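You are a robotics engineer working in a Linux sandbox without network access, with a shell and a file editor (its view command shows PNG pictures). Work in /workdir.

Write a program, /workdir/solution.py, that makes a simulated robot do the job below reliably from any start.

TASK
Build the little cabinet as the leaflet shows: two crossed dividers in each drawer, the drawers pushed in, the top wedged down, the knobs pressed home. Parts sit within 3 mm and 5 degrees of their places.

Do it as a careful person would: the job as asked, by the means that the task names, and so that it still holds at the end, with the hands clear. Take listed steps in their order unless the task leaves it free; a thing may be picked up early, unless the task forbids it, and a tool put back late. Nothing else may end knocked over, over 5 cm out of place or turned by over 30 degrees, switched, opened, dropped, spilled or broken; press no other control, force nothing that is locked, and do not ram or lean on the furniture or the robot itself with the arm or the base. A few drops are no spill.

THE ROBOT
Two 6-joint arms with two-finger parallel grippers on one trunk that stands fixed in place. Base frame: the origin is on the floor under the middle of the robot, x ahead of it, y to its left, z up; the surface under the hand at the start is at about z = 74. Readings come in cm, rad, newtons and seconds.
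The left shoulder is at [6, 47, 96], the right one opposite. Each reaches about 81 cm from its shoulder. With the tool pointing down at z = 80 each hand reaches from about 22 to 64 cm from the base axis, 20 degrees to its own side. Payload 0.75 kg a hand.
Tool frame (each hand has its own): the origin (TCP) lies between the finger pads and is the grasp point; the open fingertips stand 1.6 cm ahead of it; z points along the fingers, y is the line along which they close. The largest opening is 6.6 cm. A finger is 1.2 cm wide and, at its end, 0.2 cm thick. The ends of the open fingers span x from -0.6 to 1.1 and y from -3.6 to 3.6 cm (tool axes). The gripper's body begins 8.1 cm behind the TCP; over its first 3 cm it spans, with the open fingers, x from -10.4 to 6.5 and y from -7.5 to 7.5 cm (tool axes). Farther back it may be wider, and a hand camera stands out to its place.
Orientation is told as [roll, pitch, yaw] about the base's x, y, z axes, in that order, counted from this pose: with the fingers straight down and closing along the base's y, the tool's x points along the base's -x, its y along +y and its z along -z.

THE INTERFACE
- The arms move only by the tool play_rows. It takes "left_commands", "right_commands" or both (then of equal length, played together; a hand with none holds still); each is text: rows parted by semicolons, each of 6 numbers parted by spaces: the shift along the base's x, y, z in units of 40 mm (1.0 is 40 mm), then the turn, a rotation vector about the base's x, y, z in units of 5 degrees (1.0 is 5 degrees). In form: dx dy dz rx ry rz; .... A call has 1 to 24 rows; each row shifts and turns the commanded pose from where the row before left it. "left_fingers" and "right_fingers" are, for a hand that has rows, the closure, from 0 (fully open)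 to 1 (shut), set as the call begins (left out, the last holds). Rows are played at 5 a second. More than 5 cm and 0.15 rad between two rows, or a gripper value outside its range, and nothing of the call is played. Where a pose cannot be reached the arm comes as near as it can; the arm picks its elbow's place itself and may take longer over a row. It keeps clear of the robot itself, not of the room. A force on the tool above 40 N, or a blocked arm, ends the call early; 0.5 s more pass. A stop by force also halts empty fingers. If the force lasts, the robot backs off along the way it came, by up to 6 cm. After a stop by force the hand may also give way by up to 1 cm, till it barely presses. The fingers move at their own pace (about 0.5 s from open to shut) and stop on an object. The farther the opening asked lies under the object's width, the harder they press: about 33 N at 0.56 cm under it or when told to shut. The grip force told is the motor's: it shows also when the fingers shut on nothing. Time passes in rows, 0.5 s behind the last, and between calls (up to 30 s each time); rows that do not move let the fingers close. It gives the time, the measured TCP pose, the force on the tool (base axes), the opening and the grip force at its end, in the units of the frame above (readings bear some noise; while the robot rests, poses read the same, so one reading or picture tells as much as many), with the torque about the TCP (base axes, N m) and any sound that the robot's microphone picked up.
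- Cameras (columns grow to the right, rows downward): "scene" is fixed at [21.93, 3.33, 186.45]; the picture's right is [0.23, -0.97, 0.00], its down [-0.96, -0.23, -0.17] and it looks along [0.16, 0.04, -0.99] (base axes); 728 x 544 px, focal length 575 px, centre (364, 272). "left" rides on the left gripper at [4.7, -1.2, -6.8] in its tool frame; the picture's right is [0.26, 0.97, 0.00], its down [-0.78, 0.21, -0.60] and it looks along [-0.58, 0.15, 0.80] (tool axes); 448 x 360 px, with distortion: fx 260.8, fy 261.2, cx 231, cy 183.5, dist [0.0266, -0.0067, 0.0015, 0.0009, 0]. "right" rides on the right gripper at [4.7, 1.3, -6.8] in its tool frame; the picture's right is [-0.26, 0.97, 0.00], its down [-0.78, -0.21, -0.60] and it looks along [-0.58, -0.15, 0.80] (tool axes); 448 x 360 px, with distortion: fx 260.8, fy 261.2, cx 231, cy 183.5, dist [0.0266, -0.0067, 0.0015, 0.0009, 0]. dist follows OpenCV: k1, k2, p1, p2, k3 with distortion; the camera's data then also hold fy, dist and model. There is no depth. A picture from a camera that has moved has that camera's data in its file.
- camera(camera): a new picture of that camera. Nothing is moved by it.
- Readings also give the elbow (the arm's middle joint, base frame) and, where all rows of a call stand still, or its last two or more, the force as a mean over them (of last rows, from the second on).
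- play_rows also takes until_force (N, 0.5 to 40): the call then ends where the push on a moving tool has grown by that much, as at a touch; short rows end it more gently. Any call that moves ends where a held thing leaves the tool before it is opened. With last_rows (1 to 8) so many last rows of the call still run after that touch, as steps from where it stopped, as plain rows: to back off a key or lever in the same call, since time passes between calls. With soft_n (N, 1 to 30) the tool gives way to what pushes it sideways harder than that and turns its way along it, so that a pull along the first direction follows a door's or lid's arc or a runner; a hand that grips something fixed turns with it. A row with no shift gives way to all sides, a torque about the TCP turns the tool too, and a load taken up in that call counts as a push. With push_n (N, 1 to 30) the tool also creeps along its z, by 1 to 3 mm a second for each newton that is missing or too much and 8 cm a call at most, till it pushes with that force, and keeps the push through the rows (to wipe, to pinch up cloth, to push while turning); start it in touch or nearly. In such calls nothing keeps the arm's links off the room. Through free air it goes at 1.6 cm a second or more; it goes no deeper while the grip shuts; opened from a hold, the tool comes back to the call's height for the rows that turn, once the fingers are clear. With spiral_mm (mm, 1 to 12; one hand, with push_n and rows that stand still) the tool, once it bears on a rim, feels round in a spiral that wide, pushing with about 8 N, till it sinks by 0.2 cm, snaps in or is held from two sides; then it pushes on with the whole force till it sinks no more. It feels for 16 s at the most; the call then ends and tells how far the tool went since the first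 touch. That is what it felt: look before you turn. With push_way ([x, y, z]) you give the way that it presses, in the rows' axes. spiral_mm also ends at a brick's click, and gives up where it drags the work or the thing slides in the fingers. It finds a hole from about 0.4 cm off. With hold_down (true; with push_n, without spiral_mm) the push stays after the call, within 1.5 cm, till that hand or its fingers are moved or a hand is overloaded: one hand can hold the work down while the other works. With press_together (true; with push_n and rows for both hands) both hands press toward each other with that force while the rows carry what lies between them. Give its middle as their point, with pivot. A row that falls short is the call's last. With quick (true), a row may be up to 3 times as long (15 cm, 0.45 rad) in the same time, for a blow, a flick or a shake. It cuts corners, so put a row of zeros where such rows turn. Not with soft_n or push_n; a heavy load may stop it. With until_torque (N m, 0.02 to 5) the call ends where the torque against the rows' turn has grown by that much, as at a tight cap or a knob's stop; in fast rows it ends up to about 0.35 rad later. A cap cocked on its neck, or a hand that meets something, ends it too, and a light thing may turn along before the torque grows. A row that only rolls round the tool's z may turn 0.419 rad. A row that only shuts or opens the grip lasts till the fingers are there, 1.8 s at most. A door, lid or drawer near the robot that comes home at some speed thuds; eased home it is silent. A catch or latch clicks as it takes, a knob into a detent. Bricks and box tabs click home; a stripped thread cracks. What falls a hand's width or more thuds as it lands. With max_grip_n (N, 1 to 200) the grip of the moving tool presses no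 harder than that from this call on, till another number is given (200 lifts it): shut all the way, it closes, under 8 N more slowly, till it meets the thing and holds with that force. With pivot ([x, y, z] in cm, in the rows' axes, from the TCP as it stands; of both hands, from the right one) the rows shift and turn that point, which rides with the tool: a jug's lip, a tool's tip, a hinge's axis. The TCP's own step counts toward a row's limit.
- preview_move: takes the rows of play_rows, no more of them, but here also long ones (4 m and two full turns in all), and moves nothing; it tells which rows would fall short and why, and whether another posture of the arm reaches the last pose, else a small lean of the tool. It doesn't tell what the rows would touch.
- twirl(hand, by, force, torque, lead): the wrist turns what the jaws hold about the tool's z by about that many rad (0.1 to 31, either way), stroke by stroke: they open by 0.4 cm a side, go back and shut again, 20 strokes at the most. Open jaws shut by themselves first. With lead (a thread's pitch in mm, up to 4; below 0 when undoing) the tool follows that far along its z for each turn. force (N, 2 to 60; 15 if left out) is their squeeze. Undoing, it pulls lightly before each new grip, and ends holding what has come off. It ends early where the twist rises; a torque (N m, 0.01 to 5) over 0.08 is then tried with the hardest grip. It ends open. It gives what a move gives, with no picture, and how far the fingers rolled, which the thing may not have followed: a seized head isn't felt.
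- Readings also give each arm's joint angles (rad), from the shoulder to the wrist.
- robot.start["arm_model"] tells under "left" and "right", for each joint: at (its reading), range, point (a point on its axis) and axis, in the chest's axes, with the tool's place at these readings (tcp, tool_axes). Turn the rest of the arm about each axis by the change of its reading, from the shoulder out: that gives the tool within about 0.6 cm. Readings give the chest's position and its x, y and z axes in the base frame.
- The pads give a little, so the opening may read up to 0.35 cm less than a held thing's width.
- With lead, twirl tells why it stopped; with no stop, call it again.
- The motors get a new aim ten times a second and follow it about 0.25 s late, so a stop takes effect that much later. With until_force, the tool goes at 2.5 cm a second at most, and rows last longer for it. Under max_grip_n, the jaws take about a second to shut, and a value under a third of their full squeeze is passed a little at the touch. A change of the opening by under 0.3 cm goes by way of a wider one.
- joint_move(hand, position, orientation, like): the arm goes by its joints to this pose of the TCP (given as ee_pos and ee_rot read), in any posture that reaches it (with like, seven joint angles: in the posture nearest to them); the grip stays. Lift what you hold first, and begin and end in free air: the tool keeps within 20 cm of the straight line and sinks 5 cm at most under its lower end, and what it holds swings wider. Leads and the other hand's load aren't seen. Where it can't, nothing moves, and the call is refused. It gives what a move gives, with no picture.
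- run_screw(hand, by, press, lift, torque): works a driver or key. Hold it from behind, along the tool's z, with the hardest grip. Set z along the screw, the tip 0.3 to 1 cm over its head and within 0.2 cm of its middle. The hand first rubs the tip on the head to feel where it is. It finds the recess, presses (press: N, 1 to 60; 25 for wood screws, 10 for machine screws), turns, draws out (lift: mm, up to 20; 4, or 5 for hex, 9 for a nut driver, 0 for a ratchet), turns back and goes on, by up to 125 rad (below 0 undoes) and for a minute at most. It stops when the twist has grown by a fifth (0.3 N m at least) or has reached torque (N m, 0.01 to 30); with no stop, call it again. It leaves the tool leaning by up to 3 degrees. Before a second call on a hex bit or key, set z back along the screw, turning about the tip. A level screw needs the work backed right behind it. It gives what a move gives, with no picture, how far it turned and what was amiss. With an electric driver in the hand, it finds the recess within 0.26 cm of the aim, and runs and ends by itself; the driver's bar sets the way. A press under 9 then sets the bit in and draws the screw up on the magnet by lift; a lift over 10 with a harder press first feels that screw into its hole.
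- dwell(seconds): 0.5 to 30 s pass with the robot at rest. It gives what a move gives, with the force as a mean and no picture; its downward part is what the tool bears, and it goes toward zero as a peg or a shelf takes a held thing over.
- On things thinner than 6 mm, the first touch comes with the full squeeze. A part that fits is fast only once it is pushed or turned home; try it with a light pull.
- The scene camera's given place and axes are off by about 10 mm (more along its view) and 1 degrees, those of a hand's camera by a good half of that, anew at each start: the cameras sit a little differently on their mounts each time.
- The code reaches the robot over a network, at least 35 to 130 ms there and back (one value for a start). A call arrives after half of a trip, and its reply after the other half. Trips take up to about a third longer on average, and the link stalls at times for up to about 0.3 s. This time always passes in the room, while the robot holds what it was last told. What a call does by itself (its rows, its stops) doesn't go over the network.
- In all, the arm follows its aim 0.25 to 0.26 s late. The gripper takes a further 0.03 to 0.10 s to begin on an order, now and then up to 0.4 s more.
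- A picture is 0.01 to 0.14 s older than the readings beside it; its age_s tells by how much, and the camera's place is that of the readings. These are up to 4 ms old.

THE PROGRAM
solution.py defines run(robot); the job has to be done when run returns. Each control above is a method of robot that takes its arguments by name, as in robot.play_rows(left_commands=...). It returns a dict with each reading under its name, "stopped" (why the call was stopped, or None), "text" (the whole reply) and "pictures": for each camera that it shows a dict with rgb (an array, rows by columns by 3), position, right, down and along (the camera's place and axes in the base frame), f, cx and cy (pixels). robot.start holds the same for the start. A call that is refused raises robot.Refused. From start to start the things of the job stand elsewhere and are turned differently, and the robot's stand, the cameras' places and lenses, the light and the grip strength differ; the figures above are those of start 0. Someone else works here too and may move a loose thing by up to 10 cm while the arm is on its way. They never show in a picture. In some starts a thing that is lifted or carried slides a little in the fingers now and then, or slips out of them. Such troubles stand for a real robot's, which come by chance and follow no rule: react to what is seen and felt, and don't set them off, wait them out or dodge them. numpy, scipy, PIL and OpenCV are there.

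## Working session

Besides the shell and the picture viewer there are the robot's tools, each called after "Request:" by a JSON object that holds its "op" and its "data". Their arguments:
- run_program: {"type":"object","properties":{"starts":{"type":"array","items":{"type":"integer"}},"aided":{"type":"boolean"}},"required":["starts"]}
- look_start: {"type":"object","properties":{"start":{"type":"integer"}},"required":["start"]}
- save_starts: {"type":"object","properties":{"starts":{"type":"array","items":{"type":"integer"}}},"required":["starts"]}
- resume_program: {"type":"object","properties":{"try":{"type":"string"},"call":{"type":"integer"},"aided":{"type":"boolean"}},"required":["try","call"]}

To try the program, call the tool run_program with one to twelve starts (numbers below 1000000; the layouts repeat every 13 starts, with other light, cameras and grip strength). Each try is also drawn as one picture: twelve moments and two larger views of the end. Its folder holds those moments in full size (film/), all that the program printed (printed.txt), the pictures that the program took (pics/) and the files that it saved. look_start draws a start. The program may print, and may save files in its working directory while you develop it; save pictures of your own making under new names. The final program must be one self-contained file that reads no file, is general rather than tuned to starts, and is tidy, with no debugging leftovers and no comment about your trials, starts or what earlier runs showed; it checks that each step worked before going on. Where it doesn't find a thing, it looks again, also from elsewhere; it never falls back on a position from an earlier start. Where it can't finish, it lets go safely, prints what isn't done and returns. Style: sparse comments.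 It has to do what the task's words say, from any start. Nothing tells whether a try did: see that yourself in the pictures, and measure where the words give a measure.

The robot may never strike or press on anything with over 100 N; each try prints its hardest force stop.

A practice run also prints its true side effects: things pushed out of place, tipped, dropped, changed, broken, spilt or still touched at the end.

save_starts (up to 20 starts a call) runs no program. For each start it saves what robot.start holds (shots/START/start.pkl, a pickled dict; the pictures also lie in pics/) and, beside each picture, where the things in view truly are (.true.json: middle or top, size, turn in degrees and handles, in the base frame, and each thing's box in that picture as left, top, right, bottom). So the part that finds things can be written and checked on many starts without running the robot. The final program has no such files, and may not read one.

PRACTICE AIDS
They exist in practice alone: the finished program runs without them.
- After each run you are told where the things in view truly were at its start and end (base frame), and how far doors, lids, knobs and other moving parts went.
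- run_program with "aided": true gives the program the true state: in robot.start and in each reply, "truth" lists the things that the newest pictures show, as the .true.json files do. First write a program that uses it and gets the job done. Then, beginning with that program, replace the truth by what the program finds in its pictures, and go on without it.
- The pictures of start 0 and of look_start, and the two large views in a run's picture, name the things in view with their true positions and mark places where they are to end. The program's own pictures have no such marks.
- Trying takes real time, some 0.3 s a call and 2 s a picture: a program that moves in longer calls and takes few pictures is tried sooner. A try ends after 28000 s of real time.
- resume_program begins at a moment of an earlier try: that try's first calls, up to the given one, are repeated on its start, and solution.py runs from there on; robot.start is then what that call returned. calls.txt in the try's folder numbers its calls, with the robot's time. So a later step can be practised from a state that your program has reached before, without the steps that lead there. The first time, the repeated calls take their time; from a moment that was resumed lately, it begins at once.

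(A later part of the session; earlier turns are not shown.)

View /workdir/v/a.png

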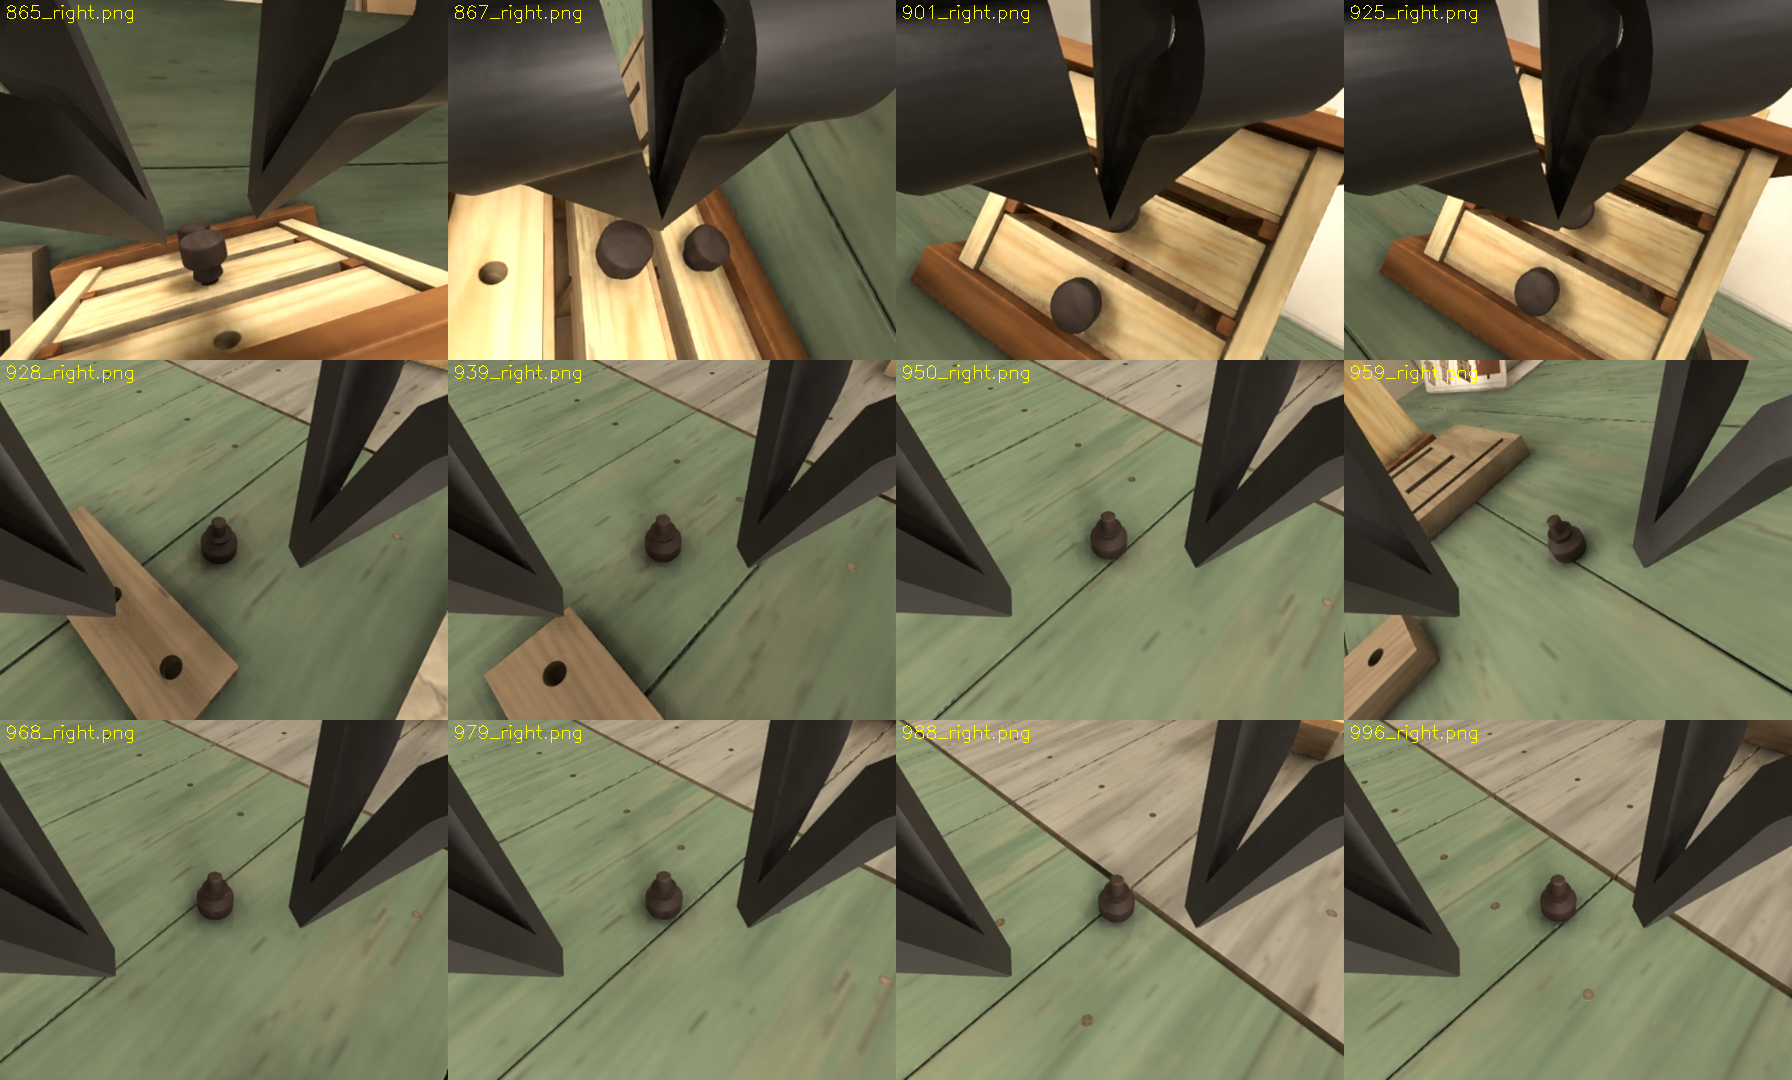

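View /workdir/v/b.png

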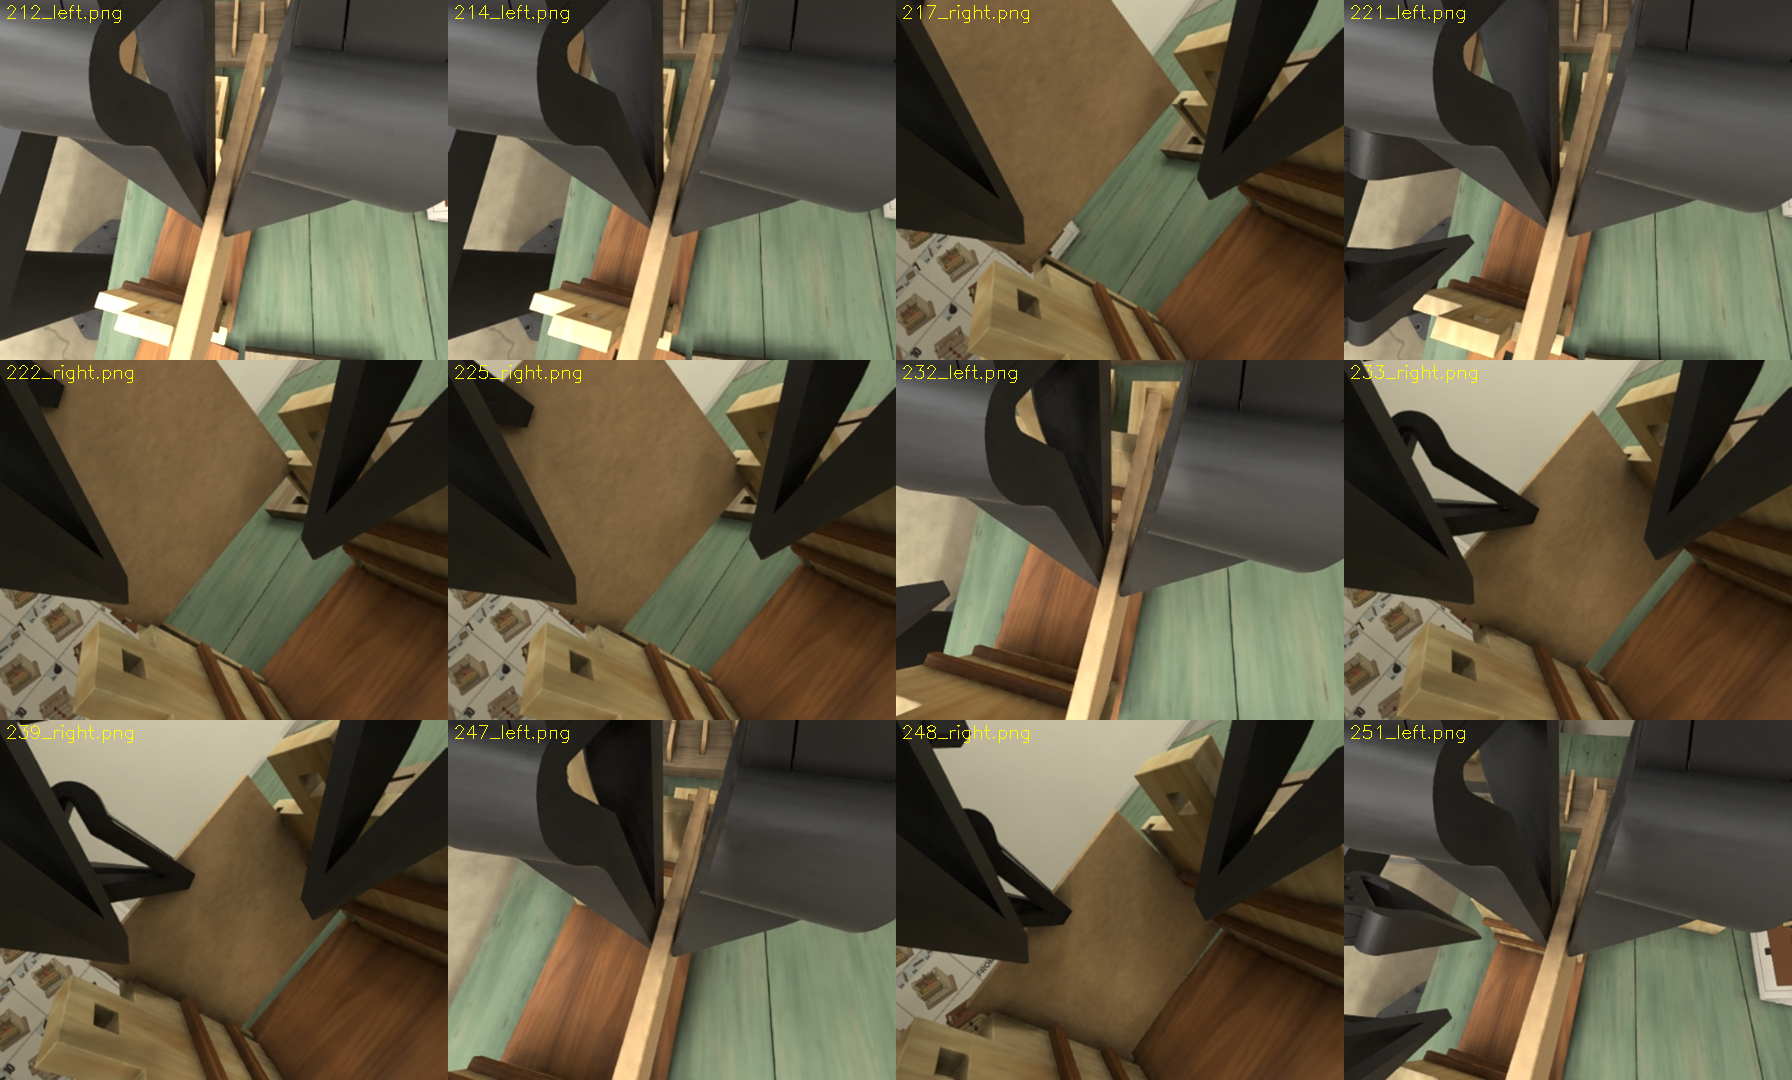

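```bash
cd /workdir && wc -l src/*.py solution.py && cat t92.py && nproc
```

```text
   124 src/a_geom.py
    47 src/b_kin.py
   143 src/c_shape.py
   103 src/d_parts.py
   294 src/e_vision.py
   313 src/f_find.py
   174 src/g_arm.py
   305 src/h_bench.py
   289 src/i_survey.py
   350 src/j_plan.py
   519 src/k_hands.py
   108 src/l_press.py
   236 src/m_job.py
    28 src/n_run.py
  3059 solution.py
  6092 total
exec(open('dev.py').read())
j=load_state('runs/045_start56/k309.pkl'); j.__class__=Job
w=[t for t in j.all_of(KNOB) if t.parent is None][0]; j.spots=[s for s in j.spots if norm(s.place-w.place)>4]
print(middle_of(w),w.T[2,:3],[(s.name,s.place) for s in j.spots])
K=KINDS[KNOB]; grips=K.grips+K.table_grips
e=j.plan(w, Placings(grips, (0.0,), np.tile([[g.cost] for g in grips], (2, 1, 1)), lambda *_: 0.0))
print('easiest',e and (e.cost,e.grip.T[:3,2]))
P=j.free_places(w,HANDY,()); print(len(P))
for T,g in P[:12]:
    pl=j.placings(w,Seat(T)); p=j.plan(w,pl); print(T[2,:3],T[:2,3],p and p.cost, cheapest(pl.bounds,pl.surcharge)[1])
for g in K.table_grips:
    T=w.T@g.T; T2=RESTS[KNOB][1]@g.T
    print(g.T[:3,2],g.T[:3,0], 'take z',T[2,2].round(2),'tipz',apply(T,FINGER_TIP)[2].round(2),'put z',T2[2,2].round(2))
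2
```

```bash
cd /workdir && cat src/j_plan.py
```

```text
STAND_OFF, LIFT, HOVER, RACK_DEPTH, SLOT_DEPTH = 5.0, 2.6, 2.5, 1.5, 1.0
AWKWARD, HANDY = 4.0, vec(35, 0)
HOLD_DOWN, COUNTER, SNAP_FORCE = 23.0, 0.4, 24.0
HALF_TURN = flat(0, 0, 0, math.pi)
# So near the table a hand cannot roll a wedge by a quarter turn; set on an edge, it tips the rest of the way.
ON_EDGE = [resting(WEDGE, EX * sign * (turn + 0.45)) for turn in (0, QUARTER) for sign in (1, -1)]
TIP_CORNERS = FINGER_TIP + box_corners((-0.49, 0.49), (-0.18, 0.18), (0,))


class Grip:
    """A way to hold a part: the tool's pose in the part's axes, the width held, and what speaks against it."""

    def __init__(self, tip, across, ahead, width, spare, cost):
        R = np.column_stack([np.cross(across, ahead), across, ahead])
        self.T, self.width, self.cost = pose(tip - R @ FINGER_TIP, R), width, cost
        self.opening, self.parting = min(width + spare, OPEN), width + min(spare, 1.0)


def fan(middles, across, width, leans, beyond=1.0, spare=1.6, cost=0.0, down=-EZ, best=0):
    """Grips whose tips reach beyond each middle, leant about the line of closing by so many degrees."""
    return [Grip(middle + beyond * ahead, flip * across, ahead, width, spare, cost + ((lean - best) / 70) ** 2)
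            for lean in (range(-leans, leans + 1, 10) if isinstance(leans, int) else leans)
            for ahead in [rot(across * lean * DEG) @ down] for middle in middles for flip in (1, -1)]


def low_fan(point, across, width, leans, cost=0.0, best=0, spare=1.6, down=-EZ):
    """Grips on a low part, with the lowest corner of the tips as low as the point."""
    return [grip for lean in leans for grip in fan([point - down * 0.49 * abs(math.sin(lean * DEG))], across, width,
                                                   [lean], 0, spare, cost, down, best)]


def divider_grips(y, half):
    """Across its thickness from above and, for when it has fallen, from other sides and across its height."""
    return (fan([(0, -y, 2.4), (0, y, 2.4)], EX, 0.6, 50)
            + fan([(0, -y, 0.6), (0, y, 0.6)], EX, 0.6, 50, cost=1, down=EZ)
            + [grip for end in (-1, 1)
               for grip in fan([(0, end * (half - 0.5), 1.5)], EX, 0.6, 40, cost=1, down=-end * EY)
               + low_fan(vec(-0.14, end * y, 1.5), EZ, 3.0, range(-55, 56, 11), 1, spare=1.2, down=-EX)])


def pushes(point, way):
    """Poses of the shut fingers whose foremost edge bears on a point along the way."""
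    basis = rot(np.cross(-EZ, way) * QUARTER) if abs(way[2]) < 0.5 else np.eye(3)
    for heading, lean, roll in itertools.product(range(0, 360, 30), (15, 30, 45, 60), range(0, 360, 45)):
        R = basis @ tool_axes(heading * DEG, lean * DEG, roll * DEG)
        corners = TIP_CORNERS @ R.T
        foremost = corners[corners @ way > (corners @ way).max() - 0.03].mean(0)
        if R[2, 2] < -0.49:
            yield Grip(point - foremost + R @ FINGER_TIP, R[:, 1], R[:, 2], 0, 0, (lean / 50) ** 2)


class Kind:
    """How parts of one shape are handled: their mass, their grips, the turns that leave them alike, grips that serve
    only to move them about the table, angles by which the closing fingers can turn them into line, and how far they
    may rock between the pads."""

    def __init__(self, mass, grips, likes=(HALF_TURN,), table_grips=(), skews=(), play=0.015):
        self.mass, self.grips, self.table_grips, self.play = mass, grips, list(table_grips), play
        self.likes = np.array([np.eye(4), *likes, *[flat(0, 0, 0, skew * DEG) for skew in skews]])
        self.like_costs = vec(0, *[0] * len(likes), *[3 + abs(skew) / 10 for skew in skews])


SIDE_GRIPS = (fan([(0, 0, 14.9)], EX, 4.0, 70) + fan([(0, 0, 12.9)], EY, 1.2, 70, cost=3)
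              + fan([(0, 0, 13.9)], EX, 4.0, (-90, -70, -60, -50, 50, 60, 70, 90), 0, cost=4))
LEANS = range(-45, 46, 9)
KINDS = {
    FOOT: Kind(0.31, fan([(0, y, -0.5) for y in (-8.83, 8.83)], EY, 1.93, 40, 0.8, 0.65)),
    SIDES[1]: Kind(0.11, SIDE_GRIPS, ()),
    SIDES[-1]: Kind(0.11, SIDE_GRIPS, ()),
    BACK: Kind(0.065,
               [grip for y in (0, -1.5, 1.5, -3, 3) for grip in fan([(0, y, 12.1)], EX, 0.6, 70, cost=0.1 * y * y)],
               [moved(np.eye(4), turn=math.pi * axis, about=BACK.middle) for axis in (EX, EY, EZ)], play=0.005),
    TOP: Kind(0.19, fan([(0, 0, 3.3)], EX, 1.6, 50, 1.2)),
    DRAWER: Kind(0.17, fan([(-4.05, y, 2.6) for y in (-1.9, 1.9)], EX, 1.6, 50), (),
                 fan([(4.4, y, 2.6) for y in (-1.9, 1.9)], EX, 0.9, 30, cost=0.5)),
    LONG_DIVIDER: Kind(0.012, divider_grips(1.5, LONG_DIVIDER.high[1])),
    SHORT_DIVIDER: Kind(0.008, divider_grips(1.8, SHORT_DIVIDER.high[1])),
    WEDGE: Kind(0.005, low_fan(vec(-1.5, 0, 0.25), EY, 1.2, LEANS[:6], best=-25)
                + low_fan(vec(-1.5, 0, 0.25), EY, 1.2, LEANS[6:], 1), (),
                [grip for x in (0, -1.5, 1.4)
                 for grip in low_fan(vec(x, 0, 0.25), EY, 1.2, range(-45, 46, 5), 0.2 + abs(x) / 4, spare=2.8)]
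                + low_fan(0.25 * EZ, EY, 1.2, LEANS)
                + [grip for lean in range(-180, 180, 12)
                   for grip in fan([(0.3 if abs(lean) > 100 else 0.5) * EZ], EX, 4.6, [lean], 0, cost=7, best=lean)],
                (-35, -25, -15, 15, 25, 35)),
    KNOB: Kind(0.005, [grip for roll in range(-90, 91, 15) for grip in fan(
        [(-1.35, 0, 0)], rot(EX * roll * DEG) @ EY, 2.2, (15, 25, 35, 45, 55), 0.55, down=EX, best=25)],
        [pose(R=rot(EX * roll * DEG)) for roll in range(15, 360, 15)],
        fan([(-1.35, 0, 0)], EY, 2.2, range(65, 136, 14), 0.5, down=EX, best=90)),
}


class Seat(Frame):
    """Where a part belongs. In its own axes: its leading points, its way in, the heights at which it best enters and
    rides on, and how far short of home it may be let go."""

    def __init__(self, local, parent=None, depth=0.0, leads=((0, 0, 0),), way=-EZ, heights=(0, 0), shorts=(0.0,),
                 wobble=0.012, tight=False):
        super().__init__(local, parent)
        self.wobble, self.drifts = wobble, []
        self.depth, self.shorts, self.own_way, self.tight = depth, shorts, way, tight
        self.entry, self.ride = np.outer(heights, EZ)
        self.leads = np.array(leads, float)
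        self.lead = self.leads.mean(0)

    @property
    def way(self):
        return self.T[:3, :3] @ self.own_way

    @property
    def level(self):
        return self.way[2] > -0.5

    def bears(self, short):
        """Whether a thing so far from home may be let go, to be pushed on by the fingers."""
        return self.level and not self.tight and short < max(self.shorts) + 0.1

    def has(self, thing):
        """Whether the thing has been let go in this seat, though it may not be home."""
        return thing.parent is self.parent and thing.seat is not None and norm(thing.seat.place - self.place) < 0.1

    def shortfall(self, thing):
        return (self.place - thing.place) @ self.way

    def short_by(self, distance, beside=0):
        return self.T @ pose(beside - distance * self.own_way)


class Plan:
    def __init__(self, cost, arm, grip, like=None, short=0.0):
        self.cost, self.arm, self.grip, self.like, self.short = cost, arm, grip, like, short
        self.interim = None


# By hand, grip and shortfall: a lower bound of the cost, and a function that tells the rest.
Placings = collections.namedtuple("Placings", "grips shorts bounds surcharge")


def cheapest(bounds, surcharge, tries=2000):
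    """The index of the least cost, and that cost, given lower bounds and a function that tells the rest."""
    best, least = None, math.inf
    for index in zip(*np.unravel_index(np.argsort(bounds, axis=None)[:tries], bounds.shape)):
        if bounds[index] >= least:
            break
        cost = bounds[index] + surcharge(*index)
        if cost < least:
            best, least = index, float(cost)
    return best, least


@contextlib.contextmanager
def imagined(*moves):
    """Lets things stand for a while at other poses, each given with what it would ride on."""
    before = [(thing, thing.local, thing.parent) for thing, _, _ in moves]
    for thing, T, parent in moves:
        thing.put(T, parent)
    try:
        yield
    finally:
        for thing, local, parent in before:
            thing.local, thing.parent = local, parent


class Planner(Survey):
    """Chooses the hand and the grip with which a part can be both taken and placed."""

    def room(self, arm, qs, gap, skip=(), alone=True):
        """The cost of how near the hand comes to things; infinite if it would touch."""
        least = self.clearance(arm, qs, gap, skip=skip, alone=alone).min()
        return math.inf if least < 0.12 else 2 * math.exp(-least / 0.25)

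    def room_at(self, arm, thing, T, qs, gap, alone=True):
        """The same, with the thing standing at another pose."""
        with imagined((thing, T, None)):
            return self.room(arm, qs, gap, alone=alone)

    def placings(self, thing, seat, only=None):
        """The ways to bring a thing to its seat: by either hand, or by one only while the other stays where it is."""
        kind = KINDS[thing.shape]
        grips = kind.grips + kind.table_grips * (seat.parent is None)
        tools = np.array([grip.T for grip in grips])[:, None]
        ends = np.array([seat.short_by(short) for short in seat.shorts]) @ tools
        hover = seat.short_by(seat.depth + HOVER) @ tools
        qs, strains = zip(*[arm.reach(ends, backed(ends, 4), hover) for arm in self.arms])
        bounds = (np.array(strains) + [[grip.cost] for grip in grips] + 0.5 * np.array(seat.shorts)
                  + np.maximum(0, -ends[..., 2, 0]) + np.where(hover[..., 2, 2] > -0.15, math.inf, 0))
        bounds[[only not in (None, arm) for arm in self.arms]] = math.inf

        @functools.cache
        def surcharge(a, g, s):
            arm, run = self.arms[a], qs[a][g, s]
            end = seat.short_by(seat.shorts[s], seat.entry)
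            cost = self.room_at(arm, thing, end, run[:2], grips[g].parting, not only)
            if cost < math.inf:
                cost += self.room(arm, run[2:], grips[g].width, [thing])
            return cost + (0.15 * max(0, SNAP_FORCE - arm.strength(run[0], seat.way)) if seat.tight else 0)
        return Placings(grips, seat.shorts, bounds, surcharge)

    def plan(self, thing, placings, start=None):
        """The best of the placings for which the thing can also be taken from its start; None if there is none."""
        (grips, shorts, put_bounds, put_surcharge), kind = placings, KINDS[thing.shape]
        start = thing.T if start is None else start
        tools = start @ kind.likes @ np.array([grip.T for grip in grips])[:, None]
        qs, strains = map(np.array, zip(*[arm.reach(tools, backed(tools, STAND_OFF), pose(LIFT * EZ) @ tools)
                                          for arm in self.arms]))
        bounds = (strains + kind.like_costs + 0.03 * np.abs(qs[..., 0, 5])
                  + np.where(tools[..., 2, 2] > -0.15, math.inf, 0.3 * (1 + tools[..., 2, 2])))

        @functools.cache
        def take_surcharge(a, g, k):
            return self.room_at(self.arms[a], thing, start, qs[a, g, k, :2], grips[g].opening)

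        def surcharge(a, g, s, k):
            cost = put_surcharge(a, g, s)
            return cost + take_surcharge(a, g, k) if cost < math.inf else cost
        index, cost = cheapest(put_bounds[..., None] + bounds[:, :, None], surcharge)
        return index and Plan(cost, self.arms[index[0]], grips[index[1]], kind.likes[index[3]], shorts[index[2]])

    def plan_push(self, thing, seat, points, arms, force, crowding=None):
        """The hand and its pose for pushing the thing home at one of the points, with a force; None if there is none.
        If the other hand is to stay at work, `crowding` tells what a posture costs on that account."""
        grips, alone = [grip for point in points for grip in pushes(point, seat.own_way)], crowding is None
        tools = np.array([grip.T for grip in grips])
        stages = seat.short_by(0.5) @ tools, thing.T @ pose(-1.5 * seat.own_way) @ tools, seat.short_by(-0.3) @ tools
        qs, strains = map(np.array, zip(*[arm.reach(*stages) for arm in arms]))

        def surcharge(a, g):
            arm, run = arms[a], qs[a, g]
            cost = self.room(arm, run[1:2], 0, alone=alone)
            if cost < math.inf:
                cost += self.room_at(arm, thing, seat.T, run[:1], 0) + self.room(arm, run[2:], 0, [thing], alone)
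                cost += 0 if alone else crowding(run[2])
            weakness = max(0, norm(force) - arm.strength(run[2], unit(force)))
            return cost + 0.01 * rows_between(arm.q, run[1]) + 0.3 * weakness
        index, cost = cheapest(strains + [grip.cost for grip in grips], surcharge, 500)
        return index and Plan(cost, arms[index[0]], grips[index[1]])

    def gaps_at(self, shape, poses, things):
        """The least distance of a shape from the things, at each pose."""
        points = shape.skin(1.2)
        cloud = np.array([apply(T, points) for T in poses])
        return least_gap(cloud, np.zeros(len(points)), things, False)

    def on_the_table(self, shape, T):
        return value_at(self.table, apply(T, shape.middle + 1.1 * (shape.corners - shape.middle))).all()

    def free_places(self, thing, near, avoid, count=1500):
        """Poses on the table, about a point and the nearest first, at which the thing would have room, and how much."""
        small = thing.shape in RESTS
        rests = RESTS[thing.shape][:1 + toppled(thing)] if small else [resting(thing.shape, levelling(thing.T))]
        if thing.shape is WEDGE and toppled(thing):
            rests = ON_EDGE
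        offsets = self.rng.normal(size=(count, 2)) * self.rng.uniform(2, 24, (count, 1))
        sway = math.pi if small or rests[0][2, 2] < 0.9 else 0.6
        poses = [flat(*(near + offset), 0, yaw_of(thing.T) + self.rng.uniform(-sway, sway)) @ self.rng.choice(rests)
                 for offset in offsets[np.argsort(np.linalg.norm(offsets, axis=1))]]
        gaps, margins = (self.gaps_at(thing.shape, poses, things) for things in (self.obstacles([thing]), avoid))
        return [(T, gap) for T, gap, margin in zip(poses, gaps, margins)
                if gap > 1.5 and margin > 0.5 and self.on_the_table(thing.shape, T)]

    def cost_of(self, thing, placings):
        plan = self.plan(thing, placings)
        return plan.cost if plan else math.inf

    def plan_move(self, thing, near, onward, avoid):
        """A free place about a point and the plan that puts the thing there; `onward` tells the cost of going on from
        it."""
        grips = KINDS[thing.shape].grips + KINDS[thing.shape].table_grips
        easiest = self.plan(thing, Placings(grips, (0.0,), np.tile([[grip.cost] for grip in grips], (2, 1, 1)),
                                            lambda *_: 0.0))
        found, places = [], self.free_places(thing, near, avoid) if easiest else []
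        stride = 1 + len(places) // 150
        for k, (T, gap) in enumerate(place for first in range(4) for place in places[first:][::stride]):
            if len(found) == 5 or (found and k > 150):
                break
            plan = self.plan(thing, self.placings(thing, Seat(T)))
            if plan and plan.cost < easiest.cost + 2 + 0.04 * k:
                with imagined((thing, laid_flat(WEDGE, T) if thing.shape is WEDGE else T, None)):
                    cost = onward()
                if cost < math.inf:
                    found.append((cost + plan.cost - 0.6 * gap, Seat(T), plan))
        return min(found, key=lambda entry: entry[0])[1:] if found else None

    def plan_stopover(self, divider):
        """A seat in the rack for a fallen divider, upright or else on end, with its cost and its plan; None if there is
        none."""
        rack, half, found = self.the(DIVIDER_RACK), divider.shape.high[1], []
        taken = [thing.local[0, 3] for thing in self.things if thing.parent is rack and thing is not divider]
        for slot, shape in SLOTS:
            if shape is divider.shape and all(abs(x - slot[0, 3]) > 1 for x in taken):
                upright = Seat(slot, rack, RACK_DEPTH, (half * EY, -half * EY))
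                on_end = [Seat(slot @ turn @ pose((0, 1.5, half), rot(EX * QUARTER)), rack, SLOT_DEPTH,
                               [(0, -half, 0), (0, -half, 3)], -EY, wobble=0.07) for turn in (np.eye(4), HALF_TURN)]
                for seat in [upright] + on_end:
                    plan = self.plan(divider, self.placings(divider, seat))
                    if plan:
                        with imagined((divider, seat.T, rack)):
                            onward = seat is not upright and 5 + self.cost_of(divider, self.placings(divider, upright))
                        if onward < math.inf:
                            found.append((plan.cost + onward, seat, plan))
        return min(found, key=lambda entry: entry[0]) if found else None

    def plan_shove(self, thing):
        """A hand, where its shut fingers begin and end a sweep that takes the thing to a handier place, and the force
        with which they bear on it if they drag it from above; or None."""
        corners, middle, sweeps = apply(thing.T, thing.shape.corners), middle_of(thing), []
        lowered = laid_flat(thing.shape, thing.T)
        for heading, length in itertools.product(range(0, 360, 20), (3, 6, 10)):
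            way = rot(EZ * heading * DEG) @ EX
            poses = [moved(thing.T, share * length * way) for share in np.linspace(0, 1, 5)]
            poses.append(moved(lowered, length * way))
            gaps, behind = self.gaps_at(thing.shape, poses, self.obstacles([thing])), ((middle - corners) @ way).max()
            reach = min(abs(norm((middle + length * way - shoulder)[:2]) - 42) for shoulder in SHOULDER.values())
            grazing = max(0, min(gaps[0], 0) - gaps[:-1].min())
            if grazing < 0.8 and self.on_the_table(thing.shape, poses[-1]):
                cost = 0.3 * reach - gaps[-1] + 5 * grazing + self.rng.uniform(0, 0.5)
                sweeps.append((cost + 0.2 * behind, pose(-(behind + 1.5) * way), pose((length - behind) * way), 0.0))
                for end in (-1.4, 1.4) * (thing.shape is WEDGE):
                    on_top = end * thing.T[:3, 0] + 0.8 * EZ
                    sweeps.append((cost + 4 - on_top @ way, pose(on_top), pose(on_top + length * way), 2.5))
        headings = [math.atan2(*(middle - shoulder)[1::-1]) for shoulder in SHOULDER.values()]
        turns = [tool_axes(self.rng.normal(heading, 0.7), *self.rng.uniform(0, (0.9, 2 * math.pi)))
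                 for heading in headings * 400]
        tools = np.array([pose(vec(*middle[:2], corners[:, 2].min() + 0.3 - (TIP_CORNERS @ R[2]).min())
                               - R @ FINGER_TIP * (1, 1, 0), R) for R in turns])
        if not sweeps:
            return None
        costs, starts, ends, presses = (np.array(column)[:, None] for column in zip(*sweeps))
        starts, ends = starts @ tools, ends @ tools
        qs, strains = map(np.array, zip(*[arm.reach(pose(LIFT * EZ) @ starts, starts, ends) for arm in self.arms]))

        def surcharge(a, s, g):
            arm, run = self.arms[a], qs[a, s, g]
            return (self.room(arm, run[:1 if presses[s, 0] else 2], 0)
                    + self.room(arm, np.linspace(run[1], run[2], 5), 0, [thing]))
        index, _ = cheapest(strains + costs + tools[:, 2, 2], surcharge)
        return index and (self.arms[index[0]], starts[index[1:]], ends[index[1:]], presses[index[1], 0])

    def plan_handover(self, thing, placings):
        """A pose in the air at which the thing can change hands, the giver's plan and the taker's."""
        found = []
        for x, y, yaw in itertools.product((28, 33), (-5, 0, 5), (-20, 0, 20)):
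            T = flat(x, y, TABLE + 12, yaw * DEG)
            taking = self.gaps_at(thing.shape, [T], self.obstacles([thing]))[0] > 2.5 and self.plan(thing, placings, T)
            if taking:
                with taking.arm.imagined(taking.arm.joints(T @ taking.like @ taking.grip.T)):
                    giving = self.plan(thing, self.placings(thing, Seat(T), self.other(taking.arm)))
                if giving:
                    found.append((giving.cost + taking.cost, T, giving, taking))
        return min(found, key=lambda entry: entry[0])[1:] if found else None
```

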